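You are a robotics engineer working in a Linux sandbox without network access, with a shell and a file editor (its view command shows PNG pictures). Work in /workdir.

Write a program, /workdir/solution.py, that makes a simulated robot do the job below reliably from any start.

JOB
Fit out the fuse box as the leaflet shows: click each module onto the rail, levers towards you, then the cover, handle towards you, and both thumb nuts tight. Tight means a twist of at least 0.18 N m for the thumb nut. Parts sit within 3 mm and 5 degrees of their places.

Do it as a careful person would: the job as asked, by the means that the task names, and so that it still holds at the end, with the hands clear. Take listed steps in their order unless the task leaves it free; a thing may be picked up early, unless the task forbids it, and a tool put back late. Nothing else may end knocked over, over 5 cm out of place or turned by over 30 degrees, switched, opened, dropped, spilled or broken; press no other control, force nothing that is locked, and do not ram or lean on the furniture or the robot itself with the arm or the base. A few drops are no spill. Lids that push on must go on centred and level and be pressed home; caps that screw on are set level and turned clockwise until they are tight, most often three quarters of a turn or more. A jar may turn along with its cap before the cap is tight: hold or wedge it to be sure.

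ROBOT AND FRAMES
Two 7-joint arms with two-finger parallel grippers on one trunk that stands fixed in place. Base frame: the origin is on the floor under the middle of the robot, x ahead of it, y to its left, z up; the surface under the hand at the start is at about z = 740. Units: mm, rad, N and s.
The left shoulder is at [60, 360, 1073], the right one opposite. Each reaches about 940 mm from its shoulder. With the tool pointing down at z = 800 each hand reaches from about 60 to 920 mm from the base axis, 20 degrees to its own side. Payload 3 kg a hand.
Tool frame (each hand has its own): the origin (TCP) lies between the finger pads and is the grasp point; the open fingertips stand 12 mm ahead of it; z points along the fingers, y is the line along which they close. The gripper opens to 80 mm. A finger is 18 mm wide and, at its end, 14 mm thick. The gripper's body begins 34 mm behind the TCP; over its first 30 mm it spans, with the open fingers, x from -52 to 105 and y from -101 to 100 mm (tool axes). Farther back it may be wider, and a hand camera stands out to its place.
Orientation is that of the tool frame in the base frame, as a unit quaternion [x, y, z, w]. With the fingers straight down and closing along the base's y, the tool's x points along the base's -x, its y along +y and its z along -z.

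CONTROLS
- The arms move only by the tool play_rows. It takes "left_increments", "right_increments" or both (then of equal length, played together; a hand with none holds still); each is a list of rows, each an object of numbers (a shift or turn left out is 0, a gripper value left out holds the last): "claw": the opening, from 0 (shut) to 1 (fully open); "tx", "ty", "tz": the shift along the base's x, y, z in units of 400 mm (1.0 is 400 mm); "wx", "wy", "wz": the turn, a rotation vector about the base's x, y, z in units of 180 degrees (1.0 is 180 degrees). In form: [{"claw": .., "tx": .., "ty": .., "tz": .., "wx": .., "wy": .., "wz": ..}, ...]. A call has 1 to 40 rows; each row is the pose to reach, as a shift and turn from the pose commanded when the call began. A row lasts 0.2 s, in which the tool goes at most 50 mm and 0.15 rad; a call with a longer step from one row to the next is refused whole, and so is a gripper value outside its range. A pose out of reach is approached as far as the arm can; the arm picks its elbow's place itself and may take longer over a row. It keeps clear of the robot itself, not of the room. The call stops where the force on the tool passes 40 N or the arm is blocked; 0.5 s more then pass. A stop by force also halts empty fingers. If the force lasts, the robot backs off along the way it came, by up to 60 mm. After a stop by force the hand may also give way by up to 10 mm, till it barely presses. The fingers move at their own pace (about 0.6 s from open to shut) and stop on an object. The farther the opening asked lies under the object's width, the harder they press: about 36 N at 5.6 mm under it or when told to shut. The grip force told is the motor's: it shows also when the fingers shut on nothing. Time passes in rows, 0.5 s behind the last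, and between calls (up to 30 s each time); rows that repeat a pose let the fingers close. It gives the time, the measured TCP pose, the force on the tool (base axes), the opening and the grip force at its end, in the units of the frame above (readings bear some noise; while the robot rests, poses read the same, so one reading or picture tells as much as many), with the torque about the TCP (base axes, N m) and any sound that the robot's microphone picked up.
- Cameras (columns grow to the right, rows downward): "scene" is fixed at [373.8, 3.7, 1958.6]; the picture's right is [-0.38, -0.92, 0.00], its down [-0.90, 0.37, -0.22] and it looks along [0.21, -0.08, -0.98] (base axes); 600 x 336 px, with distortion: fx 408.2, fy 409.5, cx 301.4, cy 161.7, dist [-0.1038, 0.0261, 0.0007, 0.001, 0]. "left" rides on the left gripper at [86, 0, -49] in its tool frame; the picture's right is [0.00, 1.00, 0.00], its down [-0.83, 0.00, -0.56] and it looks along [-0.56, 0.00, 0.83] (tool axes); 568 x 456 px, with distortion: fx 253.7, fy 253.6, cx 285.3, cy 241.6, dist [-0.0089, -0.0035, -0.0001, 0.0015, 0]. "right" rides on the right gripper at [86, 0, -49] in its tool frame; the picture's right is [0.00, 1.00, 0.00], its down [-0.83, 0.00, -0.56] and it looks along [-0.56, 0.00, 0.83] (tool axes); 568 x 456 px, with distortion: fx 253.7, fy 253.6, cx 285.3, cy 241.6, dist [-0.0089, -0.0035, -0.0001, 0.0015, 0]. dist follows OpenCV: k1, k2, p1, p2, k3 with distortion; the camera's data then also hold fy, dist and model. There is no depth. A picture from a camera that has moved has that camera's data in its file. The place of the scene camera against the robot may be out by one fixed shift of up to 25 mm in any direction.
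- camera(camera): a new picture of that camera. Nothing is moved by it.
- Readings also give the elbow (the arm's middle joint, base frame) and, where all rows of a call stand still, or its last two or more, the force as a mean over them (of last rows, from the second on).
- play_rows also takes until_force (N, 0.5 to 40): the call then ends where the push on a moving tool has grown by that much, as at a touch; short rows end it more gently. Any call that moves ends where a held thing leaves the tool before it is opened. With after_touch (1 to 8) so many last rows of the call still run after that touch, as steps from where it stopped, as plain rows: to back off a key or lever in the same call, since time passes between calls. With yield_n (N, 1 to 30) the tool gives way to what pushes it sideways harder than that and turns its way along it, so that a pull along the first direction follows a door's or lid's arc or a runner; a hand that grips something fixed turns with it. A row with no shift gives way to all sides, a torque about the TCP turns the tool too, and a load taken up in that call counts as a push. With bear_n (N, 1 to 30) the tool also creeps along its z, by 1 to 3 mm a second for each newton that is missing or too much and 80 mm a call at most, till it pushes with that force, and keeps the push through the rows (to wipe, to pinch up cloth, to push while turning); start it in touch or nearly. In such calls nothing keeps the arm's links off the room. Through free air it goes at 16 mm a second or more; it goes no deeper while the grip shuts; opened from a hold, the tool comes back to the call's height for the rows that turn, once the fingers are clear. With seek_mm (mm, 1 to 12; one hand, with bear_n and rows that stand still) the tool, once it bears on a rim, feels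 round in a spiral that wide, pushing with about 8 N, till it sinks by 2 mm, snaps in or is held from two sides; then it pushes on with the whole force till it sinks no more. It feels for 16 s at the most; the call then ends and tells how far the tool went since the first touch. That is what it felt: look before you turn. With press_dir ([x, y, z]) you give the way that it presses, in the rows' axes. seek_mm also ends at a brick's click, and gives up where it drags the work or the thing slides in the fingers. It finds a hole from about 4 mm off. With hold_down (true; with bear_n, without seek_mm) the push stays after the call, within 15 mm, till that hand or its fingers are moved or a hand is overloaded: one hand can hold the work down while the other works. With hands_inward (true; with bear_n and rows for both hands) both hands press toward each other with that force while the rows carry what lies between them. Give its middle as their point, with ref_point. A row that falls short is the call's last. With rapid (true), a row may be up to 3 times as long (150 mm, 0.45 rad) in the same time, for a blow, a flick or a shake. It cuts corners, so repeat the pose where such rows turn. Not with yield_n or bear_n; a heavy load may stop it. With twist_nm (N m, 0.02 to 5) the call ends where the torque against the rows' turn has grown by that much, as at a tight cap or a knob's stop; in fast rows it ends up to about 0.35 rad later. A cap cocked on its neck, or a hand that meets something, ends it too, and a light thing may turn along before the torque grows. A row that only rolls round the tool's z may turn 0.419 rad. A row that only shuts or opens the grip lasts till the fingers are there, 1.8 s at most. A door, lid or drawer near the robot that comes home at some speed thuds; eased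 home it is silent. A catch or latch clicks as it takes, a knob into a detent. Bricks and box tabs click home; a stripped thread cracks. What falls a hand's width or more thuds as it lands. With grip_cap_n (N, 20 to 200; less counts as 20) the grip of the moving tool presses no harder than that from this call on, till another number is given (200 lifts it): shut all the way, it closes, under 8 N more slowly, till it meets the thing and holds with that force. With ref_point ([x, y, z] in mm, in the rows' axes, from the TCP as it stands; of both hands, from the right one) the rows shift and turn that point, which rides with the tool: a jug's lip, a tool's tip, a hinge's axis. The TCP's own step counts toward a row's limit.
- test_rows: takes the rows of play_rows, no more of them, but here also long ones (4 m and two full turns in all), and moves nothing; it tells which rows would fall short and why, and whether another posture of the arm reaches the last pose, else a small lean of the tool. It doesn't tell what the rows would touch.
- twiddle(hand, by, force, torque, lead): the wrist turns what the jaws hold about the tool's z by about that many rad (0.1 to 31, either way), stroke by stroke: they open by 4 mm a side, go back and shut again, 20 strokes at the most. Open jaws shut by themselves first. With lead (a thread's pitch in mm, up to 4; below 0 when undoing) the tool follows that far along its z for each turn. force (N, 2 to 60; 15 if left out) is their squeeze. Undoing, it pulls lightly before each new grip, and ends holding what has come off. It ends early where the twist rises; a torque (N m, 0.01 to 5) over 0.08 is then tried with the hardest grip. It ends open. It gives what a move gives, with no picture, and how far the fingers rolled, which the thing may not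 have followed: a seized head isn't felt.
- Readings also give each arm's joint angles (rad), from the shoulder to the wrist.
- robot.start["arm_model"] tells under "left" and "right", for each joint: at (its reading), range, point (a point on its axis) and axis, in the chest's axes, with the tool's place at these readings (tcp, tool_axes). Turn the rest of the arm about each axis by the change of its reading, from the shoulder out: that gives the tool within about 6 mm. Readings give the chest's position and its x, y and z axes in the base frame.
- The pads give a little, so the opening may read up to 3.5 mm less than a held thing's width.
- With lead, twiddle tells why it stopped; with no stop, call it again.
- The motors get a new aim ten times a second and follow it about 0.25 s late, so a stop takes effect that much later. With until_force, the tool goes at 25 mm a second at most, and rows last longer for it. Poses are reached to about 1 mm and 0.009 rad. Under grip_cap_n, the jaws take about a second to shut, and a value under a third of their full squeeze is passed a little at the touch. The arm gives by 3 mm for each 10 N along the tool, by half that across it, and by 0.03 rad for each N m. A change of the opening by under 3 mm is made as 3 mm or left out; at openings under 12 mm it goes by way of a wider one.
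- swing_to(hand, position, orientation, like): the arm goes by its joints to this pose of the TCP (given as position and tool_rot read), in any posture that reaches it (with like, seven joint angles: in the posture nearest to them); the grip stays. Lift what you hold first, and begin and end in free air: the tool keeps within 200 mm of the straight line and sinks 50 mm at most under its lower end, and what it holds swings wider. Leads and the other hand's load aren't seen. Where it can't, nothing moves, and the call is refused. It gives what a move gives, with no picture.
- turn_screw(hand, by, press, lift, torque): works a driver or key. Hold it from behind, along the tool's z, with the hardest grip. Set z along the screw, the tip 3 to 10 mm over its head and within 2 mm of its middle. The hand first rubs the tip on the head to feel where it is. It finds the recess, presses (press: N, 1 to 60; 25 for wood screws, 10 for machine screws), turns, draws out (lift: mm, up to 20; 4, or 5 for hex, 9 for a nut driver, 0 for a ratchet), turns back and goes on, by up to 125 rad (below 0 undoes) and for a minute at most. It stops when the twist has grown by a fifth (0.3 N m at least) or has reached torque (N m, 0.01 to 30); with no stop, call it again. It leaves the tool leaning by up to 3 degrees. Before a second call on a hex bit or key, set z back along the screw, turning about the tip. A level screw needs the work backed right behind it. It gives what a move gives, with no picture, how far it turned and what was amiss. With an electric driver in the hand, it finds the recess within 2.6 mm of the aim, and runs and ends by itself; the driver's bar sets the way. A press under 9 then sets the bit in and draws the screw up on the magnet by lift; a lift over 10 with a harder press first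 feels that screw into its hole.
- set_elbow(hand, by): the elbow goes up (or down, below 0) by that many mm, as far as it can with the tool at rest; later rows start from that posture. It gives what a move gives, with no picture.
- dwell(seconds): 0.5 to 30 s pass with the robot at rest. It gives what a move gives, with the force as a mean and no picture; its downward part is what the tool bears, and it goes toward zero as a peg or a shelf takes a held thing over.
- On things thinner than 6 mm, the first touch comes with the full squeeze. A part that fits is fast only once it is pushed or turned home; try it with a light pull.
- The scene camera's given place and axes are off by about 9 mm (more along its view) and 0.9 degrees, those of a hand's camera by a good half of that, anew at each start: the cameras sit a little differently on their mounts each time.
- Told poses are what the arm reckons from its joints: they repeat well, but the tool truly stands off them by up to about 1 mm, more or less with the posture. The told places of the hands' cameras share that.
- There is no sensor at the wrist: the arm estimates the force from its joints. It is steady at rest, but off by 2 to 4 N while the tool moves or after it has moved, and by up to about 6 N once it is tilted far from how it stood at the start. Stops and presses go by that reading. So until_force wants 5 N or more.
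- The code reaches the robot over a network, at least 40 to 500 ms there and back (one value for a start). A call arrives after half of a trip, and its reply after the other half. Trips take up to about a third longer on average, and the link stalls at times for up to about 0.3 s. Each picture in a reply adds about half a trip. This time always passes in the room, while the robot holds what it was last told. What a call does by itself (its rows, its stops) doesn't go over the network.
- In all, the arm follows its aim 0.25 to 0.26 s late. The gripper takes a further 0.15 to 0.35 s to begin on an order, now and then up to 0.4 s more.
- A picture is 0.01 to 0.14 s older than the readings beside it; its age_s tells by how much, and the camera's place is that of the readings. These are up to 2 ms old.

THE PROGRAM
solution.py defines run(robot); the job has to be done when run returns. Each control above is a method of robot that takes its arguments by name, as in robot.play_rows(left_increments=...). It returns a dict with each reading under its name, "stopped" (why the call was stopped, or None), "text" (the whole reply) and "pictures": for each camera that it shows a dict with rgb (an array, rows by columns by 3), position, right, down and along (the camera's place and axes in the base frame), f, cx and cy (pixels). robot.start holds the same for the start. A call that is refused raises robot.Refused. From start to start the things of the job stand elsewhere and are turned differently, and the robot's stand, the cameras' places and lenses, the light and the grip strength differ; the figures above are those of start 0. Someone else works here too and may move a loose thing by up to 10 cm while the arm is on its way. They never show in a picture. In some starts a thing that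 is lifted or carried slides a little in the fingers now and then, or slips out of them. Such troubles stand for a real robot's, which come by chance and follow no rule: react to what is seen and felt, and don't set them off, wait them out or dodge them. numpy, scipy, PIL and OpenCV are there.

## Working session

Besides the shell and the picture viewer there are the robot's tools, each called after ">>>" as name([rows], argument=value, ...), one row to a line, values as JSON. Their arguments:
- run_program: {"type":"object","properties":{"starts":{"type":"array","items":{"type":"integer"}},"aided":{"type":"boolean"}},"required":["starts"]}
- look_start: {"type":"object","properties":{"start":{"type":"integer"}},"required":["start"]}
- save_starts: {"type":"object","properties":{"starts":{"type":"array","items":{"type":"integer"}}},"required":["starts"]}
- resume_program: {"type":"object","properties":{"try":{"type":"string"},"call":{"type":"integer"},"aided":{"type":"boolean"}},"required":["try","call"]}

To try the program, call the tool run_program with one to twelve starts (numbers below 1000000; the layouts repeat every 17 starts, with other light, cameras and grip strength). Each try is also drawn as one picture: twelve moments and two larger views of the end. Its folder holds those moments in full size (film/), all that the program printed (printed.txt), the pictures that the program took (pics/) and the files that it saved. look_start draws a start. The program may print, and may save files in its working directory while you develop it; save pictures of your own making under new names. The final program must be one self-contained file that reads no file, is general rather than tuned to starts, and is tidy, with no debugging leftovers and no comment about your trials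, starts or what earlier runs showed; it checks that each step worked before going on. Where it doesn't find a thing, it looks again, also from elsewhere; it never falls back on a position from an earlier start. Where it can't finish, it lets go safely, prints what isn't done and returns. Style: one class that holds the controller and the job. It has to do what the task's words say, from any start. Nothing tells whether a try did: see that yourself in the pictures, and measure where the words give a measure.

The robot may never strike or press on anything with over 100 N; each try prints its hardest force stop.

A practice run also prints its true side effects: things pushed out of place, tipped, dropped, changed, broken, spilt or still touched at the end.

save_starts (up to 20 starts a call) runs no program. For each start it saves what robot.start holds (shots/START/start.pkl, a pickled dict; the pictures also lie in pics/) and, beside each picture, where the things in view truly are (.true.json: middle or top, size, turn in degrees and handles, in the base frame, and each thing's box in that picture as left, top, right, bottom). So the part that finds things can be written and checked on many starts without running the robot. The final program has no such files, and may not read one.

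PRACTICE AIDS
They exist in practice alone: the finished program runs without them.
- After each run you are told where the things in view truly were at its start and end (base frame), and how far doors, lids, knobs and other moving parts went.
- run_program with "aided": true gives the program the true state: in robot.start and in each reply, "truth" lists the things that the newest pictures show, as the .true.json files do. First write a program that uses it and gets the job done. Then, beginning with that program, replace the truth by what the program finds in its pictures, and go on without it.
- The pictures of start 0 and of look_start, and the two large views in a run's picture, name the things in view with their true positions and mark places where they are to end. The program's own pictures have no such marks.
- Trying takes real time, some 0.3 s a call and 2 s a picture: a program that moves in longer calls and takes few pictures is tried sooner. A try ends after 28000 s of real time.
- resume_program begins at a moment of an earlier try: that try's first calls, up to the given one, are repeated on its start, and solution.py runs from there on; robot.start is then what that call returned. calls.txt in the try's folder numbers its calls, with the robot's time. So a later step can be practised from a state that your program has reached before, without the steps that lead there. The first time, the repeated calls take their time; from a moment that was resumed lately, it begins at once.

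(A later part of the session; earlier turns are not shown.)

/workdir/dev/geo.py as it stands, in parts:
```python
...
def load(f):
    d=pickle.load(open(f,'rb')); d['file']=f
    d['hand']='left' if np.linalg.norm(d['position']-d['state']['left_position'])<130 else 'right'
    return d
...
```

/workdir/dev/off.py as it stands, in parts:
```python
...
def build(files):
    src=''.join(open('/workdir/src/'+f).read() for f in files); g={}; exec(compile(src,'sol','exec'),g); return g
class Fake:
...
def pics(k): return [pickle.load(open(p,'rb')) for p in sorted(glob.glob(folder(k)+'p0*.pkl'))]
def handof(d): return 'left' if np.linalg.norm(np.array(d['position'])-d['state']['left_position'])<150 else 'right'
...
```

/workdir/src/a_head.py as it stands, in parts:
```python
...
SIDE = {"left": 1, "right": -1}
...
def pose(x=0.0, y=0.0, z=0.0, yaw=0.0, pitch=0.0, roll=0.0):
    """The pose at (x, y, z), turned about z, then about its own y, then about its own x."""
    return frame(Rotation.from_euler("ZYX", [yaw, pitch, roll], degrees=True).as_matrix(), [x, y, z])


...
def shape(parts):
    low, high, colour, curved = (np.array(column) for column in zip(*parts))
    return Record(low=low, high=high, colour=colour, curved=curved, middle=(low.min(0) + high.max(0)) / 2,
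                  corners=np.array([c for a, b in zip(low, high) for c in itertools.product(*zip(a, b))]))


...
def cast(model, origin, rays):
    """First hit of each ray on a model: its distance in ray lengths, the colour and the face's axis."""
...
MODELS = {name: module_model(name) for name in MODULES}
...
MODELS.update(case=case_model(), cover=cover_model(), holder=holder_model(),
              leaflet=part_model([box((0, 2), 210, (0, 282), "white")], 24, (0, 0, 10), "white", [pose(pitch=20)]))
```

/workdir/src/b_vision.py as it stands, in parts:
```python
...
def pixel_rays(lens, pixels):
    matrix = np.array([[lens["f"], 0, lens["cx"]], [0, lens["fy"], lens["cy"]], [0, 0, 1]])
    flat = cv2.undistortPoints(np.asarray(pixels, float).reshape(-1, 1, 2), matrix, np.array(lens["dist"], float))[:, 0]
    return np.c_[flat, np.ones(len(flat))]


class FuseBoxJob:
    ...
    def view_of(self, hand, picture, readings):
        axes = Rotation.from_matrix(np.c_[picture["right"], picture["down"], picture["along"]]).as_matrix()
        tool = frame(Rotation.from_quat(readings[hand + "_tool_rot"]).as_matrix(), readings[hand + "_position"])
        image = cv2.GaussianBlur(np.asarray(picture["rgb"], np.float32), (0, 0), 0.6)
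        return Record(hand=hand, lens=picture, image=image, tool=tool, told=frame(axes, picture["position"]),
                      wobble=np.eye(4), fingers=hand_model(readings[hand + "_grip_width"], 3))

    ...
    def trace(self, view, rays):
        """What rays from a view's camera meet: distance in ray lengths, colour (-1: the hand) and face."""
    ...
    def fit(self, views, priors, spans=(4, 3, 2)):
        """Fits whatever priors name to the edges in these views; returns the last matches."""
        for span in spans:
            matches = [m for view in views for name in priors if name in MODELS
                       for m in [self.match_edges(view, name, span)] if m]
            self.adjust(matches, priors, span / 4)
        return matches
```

View /tmp/a.png

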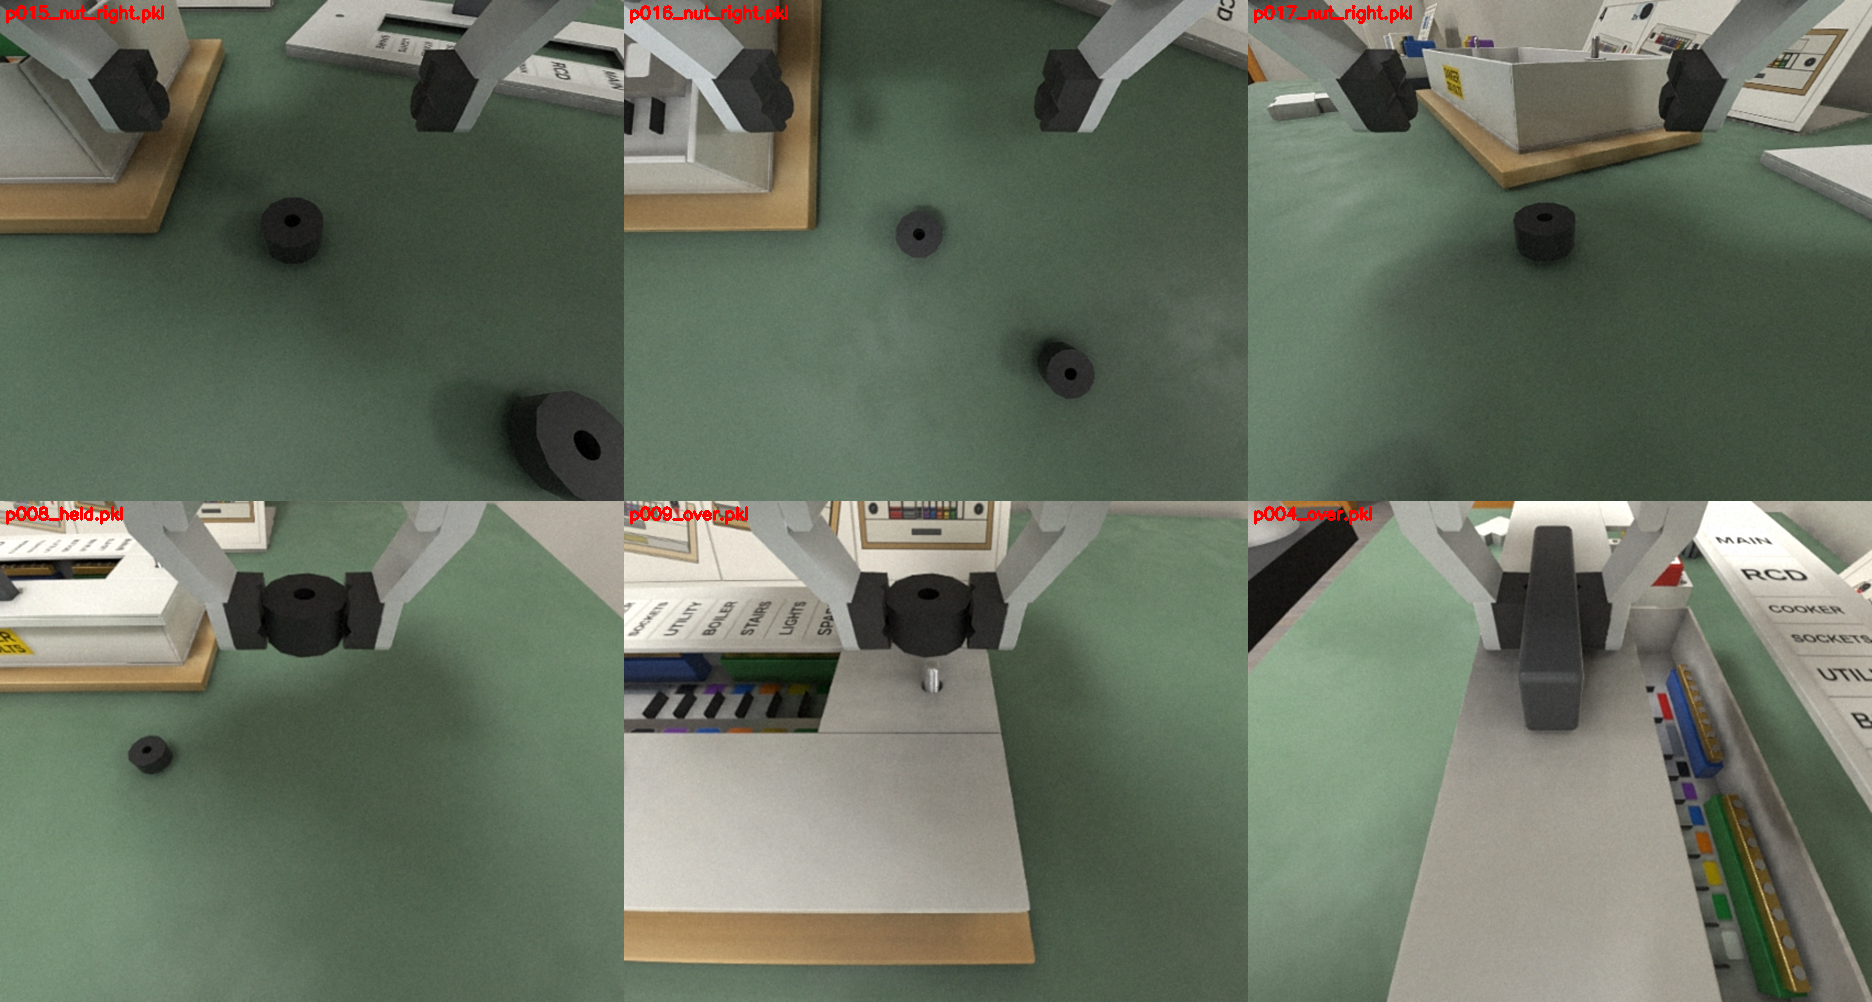

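```bash
cd /workdir/dev; sed -i 's/box((0, 2), 210, (0, 282), "white")\], 24, (0, 0, 10), "white", \[pose(pitch=20)\]/box((0, 2), 210, (4, 306), "white")], 24, (0, 0, 14), "white", [pose(pitch=30)]/' ../src/a_head.py
cat > t2.py <<'E'
from off import *
g=build(['a_head.py','b_vision.py']); globals().update({k:v for k,v in g.items() if not k.startswith('__')})
out=[]
for k in range(17,34):
    P=pics(k); J=FuseBoxJob(Fake({})); V=[J.view_of(handof(d),d,d['state']) for d in P]
    J.where,J.mount,wob=pickle.load(open(f'/tmp/gt{k}.pkl','rb'))
    J.where['leaflet']=J.where['leaflet']@pose(0,0,-4)
    if k==22: J.where.pop('grey');J.where.pop('blank')
    if k==29: J.where.pop('red')
    meds=[]
    for i,(v,w) in enumerate(zip(V,wob)):
        v.wobble=w
        u=np.stack(np.meshgrid(np.arange(1,568,3),np.arange(1,456,3)),-1); rays=pixel_rays(v.lens,u)
        eye=J.eye(v); reach,col,face=J.trace(v,rays); D=rays@eye[:3,:3].T
        names=np.full(len(rays),-1)
        for j,n in enumerate(MODELS):
            if n in J.where:
                l=inv(J.where[n])@eye; names[cast(MODELS[n],l[:3,3],rays@l[:3,:3].T)[0]==reach]=j
        t=(740-eye[2,3])/np.minimum(D[:,2],-1e-3); Q=eye[:3,3]+D*t[:,None]
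        off=(reach>1e5)&~((Q[:,0]>380)&(Q[:,0]<900)&(Q[:,1]>-600)&(Q[:,1]<450)); col[off]=-1
        c2=col.reshape(u.shape[:2]).astype(np.float32); ok=(cv2.erode(c2,np.ones((3,3)))==cv2.dilate(c2,np.ones((3,3)))).ravel()&(col>=0)
        px=v.image[u[...,1],u[...,0]].reshape(-1,3); med=np.median(px[ok&(col==0)],0); meds.append(med)
        out.append((k,i,med,px[ok],col[ok],names[ok]))
    wh=lambda a,b:np.percentile(np.concatenate([o[3][o[4]==1] for o in out[-14:][a:b]]),80,axis=0)
    print(k,np.array(meds)[:,1].round(),np.median(meds[:7],0).round(),np.median(meds[7:],0).round(),wh(0,7).round(),wh(7,14).round(),np.log(wh(0,7)/np.median(meds[:7],0)),np.log(wh(7,14)/np.median(meds[7:],0)),flush=True)
pickle.dump(out,open('/tmp/col.pkl','wb'))
E
cat > t3.py <<'E'
from off import *
g=build(['a_head.py','b_vision.py']); globals().update({k:v for k,v in g.items() if not k.startswith('__')})
for k in range(17,34):
    P=pics(k); res=[]
    for src in (0,1):
        J=FuseBoxJob(Fake({})); V=[J.view_of(handof(d),d,d['state']) for d in P]
        J.where,J.mount,wob=pickle.load(open(f'/tmp/gt{k}.pkl','rb'))
        for h in SIDE:
            vs=[v for v in V if v.hand==h]; o=np.array([v.told[:3,:3].T@(v.told[:3,3]-v.tool[:3,3]) for v in vs])
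            if src:
                for v in vs: v.told[:3,3]=v.tool[:3,3]+v.told[:3,:3]@o.mean(0)
        I=np.eye(3); mp={h:(np.eye(4),I,[10]*3+[.02]*3) for h in SIDE}
        pr={n:(J.where[n],I,[3,3,.1,.001,.001,.02]) for n in ('case','cover','holder','black','purple','blue','orange','yellow','green')}
        ms=J.fit(V,{**pr,**mp},(3,2,2))
        res.append([round(float(np.median(np.concatenate([m.miss[m.bold] for m in ms if m.view.hand==h]))),3) for h in SIDE])
    print(k,res,o.std(0),flush=True)
E
export OMP_NUM_THREADS=1 OPENBLAS_NUM_THREADS=1
(python3 t3.py > /tmp/l1.txt 2>&1 &); python3 t2.py; sleep 100; cat /tmp/l1.txt
```

```text
17 [121. 118. 108. 126. 119. 118. 124. 120. 113. 112. 120. 123. 105.  97.] [103. 119.  91.] [ 99. 113.  89.] [198. 185. 164.] [211. 198. 181.] [0.65 0.44 0.59] [0.76 0.56 0.71]
18 [107. 107. 107. 116. 103. 115. 118. 104.  92.  74.  90.  79.  75.  87.] [ 93. 107.  87.] [74. 87. 73.] [179. 168. 156.] [157. 152. 145.] [0.65 0.45 0.58] [0.75 0.55 0.69]
19 [124. 116. 111. 124. 111. 124. 125. 121. 113.  92. 102. 109.  97. 101.] [105. 124.  93.] [ 83. 102.  82.] [210. 200. 175.] [171. 174. 160.] [0.69 0.48 0.63] [0.72 0.53 0.67]
20 [125. 114. 112. 130. 117. 124. 127. 105.  94.  91. 106.  94.  97.  91.] [111. 124.  94.] [82. 94. 72.] [205. 188. 163.] [187. 178. 159.] [0.62 0.41 0.55] [0.83 0.64 0.79]
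21 [126. 116. 113. 120. 107. 106. 130. 123. 120. 109. 116. 118. 104. 118.] [ 99. 116.  98.] [100. 118.  98.] [178. 172. 165.] [204. 198. 189.] [0.59 0.39 0.52] [0.71 0.52 0.65]
22 [114. 113. 101. 115. 115. 119. 115. 104. 105. 103. 117. 108.  99.  88.] [101. 115.  89.] [ 87. 104.  81.] [201. 185. 167.] [190. 183. 166.] [0.69 0.48 0.62] [0.78 0.57 0.72]
23 [122. 111. 118. 123.  99. 112. 119. 109. 107.  91. 103. 103.  90.  94.] [ 99. 118.  95.] [ 91. 103.  79.] [177. 173. 160.] [182. 170. 152.] [0.58 0.38 0.52] [0.7  0.5  0.65]
24 [ 96.  81.  78.  95.  97.  96. 107. 126. 113. 101. 120. 106. 108. 107.] [87. 96. 74.] [ 94. 108.  84.] [172. 155. 137.] [216. 203. 184.] [0.68 0.48 0.62] [0.84 0.64 0.79]
25 [127. 124. 102. 134. 129. 135. 128. 105. 109.  88. 107. 109. 103.  92.] [ 99. 128. 111.] [ 86. 105.  87.] [193. 201. 200.] [178. 175. 167.] [0.67 0.45 0.59] [0.72 0.51 0.65]
26 [136. 135. 123. 126. 121. 133. 140. 117. 103. 105. 114. 105. 100.  93.] [118. 133. 104.] [ 95. 105.  79.] [221. 209. 187.] [201. 182. 160.] [0.63 0.45 0.59] [0.75 0.55 0.7 ]
27 [116. 106.  88. 114. 106. 105. 105. 147. 125. 119. 130. 121. 127. 124.] [ 87. 106.  82.] [105. 125.  96.] [189. 185. 168.] [230. 224. 202.] [0.78 0.56 0.72] [0.78 0.59 0.74]
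28 [126. 123. 138. 130. 114. 123. 135. 122. 105. 101. 111. 121. 103. 106.] [111. 126.  96.] [ 91. 106.  85.] [210. 194. 171.] [200. 193. 176.] [0.64 0.43 0.57] [0.79 0.59 0.73]
29 [110.  99. 116. 121. 110. 119. 111. 110. 102. 112. 107. 115. 103. 105.] [ 93. 111.  89.] [ 90. 107.  88.] [195. 189. 174.] [200. 195. 182.] [0.74 0.53 0.66] [0.79 0.6  0.73]
30 [135. 125. 108. 135. 124. 127. 114. 138. 135. 110. 141. 118. 117. 136.] [109. 125.  93.] [113. 135. 102.] [217. 201. 174.] [226. 218. 193.] [0.69 0.48 0.63] [0.69 0.48 0.64]
31 [131. 134. 122. 129. 126. 119. 125. 124. 109.  98. 114.  90.  93. 112.] [108. 126.  98.] [105. 109.  80.] [201. 191. 171.] [207. 179. 153.] [0.62 0.42 0.56] [0.68 0.5  0.65]
32 [121. 134. 104. 150. 118. 125. 121. 137. 106. 104. 121. 115. 115. 105.] [ 95. 121. 106.] [ 97. 115.  93.] [193. 201. 199.] [204. 195. 181.] [0.71 0.51 0.63] [0.74 0.52 0.67]
33 [127. 126. 128. 119. 117. 110. 132. 122. 127. 107. 121. 116. 107. 106.] [113. 126.  94.] [100. 116.  88.] [231. 213. 186.] [204. 194. 172.] [0.71 0.52 0.69] [0.71 0.51 0.67]
17 [[0.383, 0.389], [0.331, 0.324]] [0.57 0.4  0.14]
18 [[0.368, 0.38], [0.382, 0.311]] [0.37 0.45 0.45]
19 [[0.375, 0.433], [0.376, 0.408]] [0.49 0.34 0.3 ]
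20 [[0.433, 0.434], [0.376, 0.386]] [0.39 0.46 0.47]
21 [[0.378, 0.3], [0.347, 0.295]] [0.57 0.53 0.32]
22 [[0.46, 0.297], [0.443, 0.308]] [0.29 0.49 0.6 ]
23 [[0.395, 0.504], [0.329, 0.478]] [0.25 0.6  0.45]
24 [[0.438, 0.403], [0.442, 0.376]] [0.53 0.47 0.27]
25 [[0.413, 0.392], [0.345, 0.317]] [0.44 0.47 0.6 ]
26 [[0.421, 0.391], [0.418, 0.348]] [0.44 0.36 0.41]
27 [[0.386, 0.276], [0.325, 0.238]] [0.43 0.46 0.21]
```

```bash
cd /workdir/dev; cat > t4.py <<'E'
from off import *
g=build(['a_head.py']); COL=g['COLOURS']; NM=list(g['MODELS'])
out=pickle.load(open('/tmp/col.pkl','rb'))
F=[];C=[];N=[];K=[]
for k in range(17,34):
  for a,b in ((0,7),(7,14)):
    os=[o for o in out if o[0]==k][a:b]; med=np.median([o[2] for o in os],0)
    for o in os:
        L=np.log((o[3]/med*[0.82,1,0.87]*115+8)/123); F.append(np.c_[L[:,0]-L[:,1],L[:,2]-L[:,1],L.max(1)]); C.append(o[4]); N.append(o[5]); K.append(np.full(len(L),k))
F=np.concatenate(F);C=np.concatenate(C);N=np.concatenate(N);K=np.concatenate(K)
pickle.dump((F,C,N,K),open('/tmp/feat.pkl','wb'))
for c,n in enumerate(COL):
  for j in np.unique(N[C==c]):
    f=F[(C==c)&(N==j)]
    if len(f)>300: print(f'{n:7s}{NM[j] if j>=0 else "-":11s}{len(f):8d}',*[np.percentile(f[:,i],[5,25,50,75,95]) for i in range(3)])
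im=np.full((900,1800,3),255,np.uint8); rng=np.random.default_rng(0)
pal=dict(table=(90,140,90),white=(200,200,200),black=(0,0,0),wood=(80,140,190),steel=(160,120,160),red=(0,0,255),grey=(255,255,0),purple=(160,0,130),blue=(255,60,0),orange=(0,130,255),yellow=(0,220,220),green=(0,200,0))
for c,n in enumerate(COL):
    f=F[C==c]; f=f[rng.choice(len(f),2500)]
    for p in f:
        cv2.circle(im,(int(350+p[0]*300),int(380-p[1]*300)),1,pal[n],-1); cv2.circle(im,(int(1350+p[0]*900),int(300-p[2]*280)),1,pal[n],-1)
cv2.imwrite('/tmp/a.png',im)
E
python3 t4.py
```

```text
table  -           2095925 [-0.21 -0.19 -0.18 -0.17 -0.14] [-0.16 -0.14 -0.13 -0.11 -0.09] [-0.4  -0.16 -0.01  0.09  0.21]
white  red           15676 [-0.03 -0.01 -0.    0.01  0.05] [-0.04 -0.01  0.    0.02  0.03] [-0.39  0.01  0.26  0.52  0.62]
white  grey          15153 [-0.04 -0.02 -0.01  0.    0.01] [-0.04 -0.02 -0.    0.01  0.02] [-0.3   0.12  0.29  0.43  0.59]
white  black          8041 [-0.03 -0.01 -0.    0.01  0.03] [-0.05 -0.02 -0.    0.01  0.03] [-0.78 -0.39 -0.14  0.14  0.5 ]
white  purple         5793 [-0.02 -0.    0.01  0.02  0.05] [-0.06 -0.02 -0.    0.02  0.04] [-0.78 -0.42 -0.13  0.12  0.43]
white  blue           9815 [-0.03 -0.02 -0.01  0.    0.02] [-0.05 -0.03 -0.01  0.01  0.04] [-0.44 -0.17  0.02  0.21  0.52]
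white  orange         6373 [-0.05 -0.02 -0.01  0.01  0.04] [-0.06 -0.03 -0.02  0.    0.03] [-0.83 -0.34 -0.02  0.17  0.49]
white  yellow         5345 [-0.03 -0.01  0.    0.01  0.04] [-0.06 -0.02 -0.    0.01  0.02] [-0.82 -0.35 -0.13  0.07  0.44]
white  green          6159 [-0.03 -0.01 -0.    0.01  0.05] [-0.06 -0.03 -0.01  0.01  0.03] [-0.9  -0.55 -0.22  0.17  0.5 ]
white  blank         23204 [-0.04 -0.02 -0.01 -0.    0.01] [-0.03  0.    0.01  0.02  0.04] [-0.41  0.28  0.52  0.62  0.69]
white  case         338514 [-0.02 -0.01  0.01  0.02  0.04] [-0.07 -0.03 -0.    0.02  0.03] [-0.57 -0.14  0.12  0.31  0.49]
white  cover        120247 [-0.02 -0.01 -0.    0.    0.01] [-0.01  0.    0.01  0.02  0.03] [0.17 0.34 0.47 0.58 0.68]
white  leaflet      253273 [-0.01  0.    0.01  0.02  0.13] [-0.21 -0.03 -0.01  0.    0.01] [-0.14  0.25  0.42  0.53  0.65]
black  black          6603 [-0.06 -0.03 -0.01  0.01  0.03] [-0.06 -0.01  0.02  0.04  0.06] [-1.6  -1.4  -1.18 -0.92 -0.53]
black  first nut      2361 [-0.1  -0.03 -0.01  0.    0.02] [-0.11 -0.01  0.03  0.04  0.06] [-1.57 -1.1  -0.79 -0.6  -0.35]
black  second nut     2808 [-0.1  -0.03 -0.01  0.    0.02] [-0.13 -0.01  0.02  0.04  0.06] [-1.61 -1.17 -0.84 -0.58 -0.32]
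black  case            624 [-0.04 -0.02 -0.01  0.01  0.02] [0.   0.03 0.04 0.05 0.08] [-1.24 -1.01 -0.83 -0.71 -0.55]
black  cover          5097 [-0.05 -0.04 -0.03 -0.02 -0.01] [0.03 0.04 0.05 0.06 0.08] [-0.65 -0.53 -0.43 -0.29 -0.11]
black  holder       128605 [-0.08 -0.05 -0.04 -0.02  0.01] [0.   0.05 0.07 0.09 0.1 ] [-1.89 -1.34 -1.   -0.69 -0.43]
wood   case          69990 [0.12 0.14 0.16 0.18 0.2 ] [-0.39 -0.32 -0.29 -0.26 -0.21] [-0.27  0.02  0.22  0.34  0.47]
steel  case           9022 [-0.    0.01  0.03  0.05  0.07] [-0.07 -0.04 -0.02  0.    0.03] [-0.31 -0.21 -0.13 -0.02  0.22]
red    red            7344 [0.69 1.01 1.14 1.23 1.33] [-0.19 -0.11 -0.07 -0.04  0.01] [-0.59 -0.15  0.08  0.32  0.49]
red    case           2918 [1.16 1.22 1.27 1.33 1.39] [-0.13 -0.1  -0.06 -0.04 -0.02] [0.08 0.3  0.41 0.49 0.59]
grey   grey           3731 [-0.08 -0.04 -0.03 -0.02 -0.01] [-0.02  0.04  0.05  0.06  0.07] [-1.12 -0.39 -0.17 -0.02  0.21]
grey   case           2635 [-0.06 -0.05 -0.04 -0.03 -0.02] [0.05 0.06 0.07 0.08 0.09] [-0.27 -0.01  0.13  0.21  0.31]
purple purple         4582 [0.26 0.4  0.45 0.49 0.54] [0.44 0.62 0.68 0.74 0.8 ] [-0.8  -0.52 -0.32 -0.1   0.21]
purple case            628 [0.46 0.48 0.5  0.52 0.54] [0.77 0.79 0.81 0.84 0.86] [-0.11  0.17  0.27  0.34  0.44]
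blue   blue           5870 [-0.71 -0.59 -0.5  -0.4  -0.12] [0.27 0.54 0.58 0.62 0.66] [-0.61 -0.25 -0.06  0.12  0.39]
blue   case           3229 [-0.67 -0.45 -0.4  -0.35 -0.25] [0.47 0.54 0.58 0.6  0.66] [-0.35 -0.12 -0.    0.12  0.46]
orange orange         5212 [0.27 0.53 0.57 0.6  0.63] [-1.22 -1.02 -0.87 -0.65 -0.15] [-0.7  -0.33  0.01  0.22  0.53]
orange case            613 [0.54 0.57 0.59 0.61 0.63] [-1.31 -1.17 -1.07 -0.97 -0.87] [0.25 0.45 0.54 0.61 0.71]
yellow yellow         4154 [0.13 0.15 0.17 0.18 0.2 ] [-2.17 -1.7  -1.45 -1.23 -0.89] [-0.55 -0.15  0.06  0.24  0.52]
yellow case            553 [0.11 0.13 0.14 0.15 0.16] [-2.19 -1.85 -1.68 -1.56 -1.38] [0.28 0.44 0.54 0.61 0.71]
green  green          5598 [-0.91 -0.8  -0.72 -0.62 -0.16] [-0.68 -0.62 -0.58 -0.48 -0.12] [-1.03 -0.74 -0.53 -0.25  0.16]
green  case           2784 [-1.   -0.76 -0.7  -0.64 -0.48] [-0.67 -0.59 -0.56 -0.52 -0.4 ] [-0.56 -0.36 -0.26 -0.14  0.19]
```

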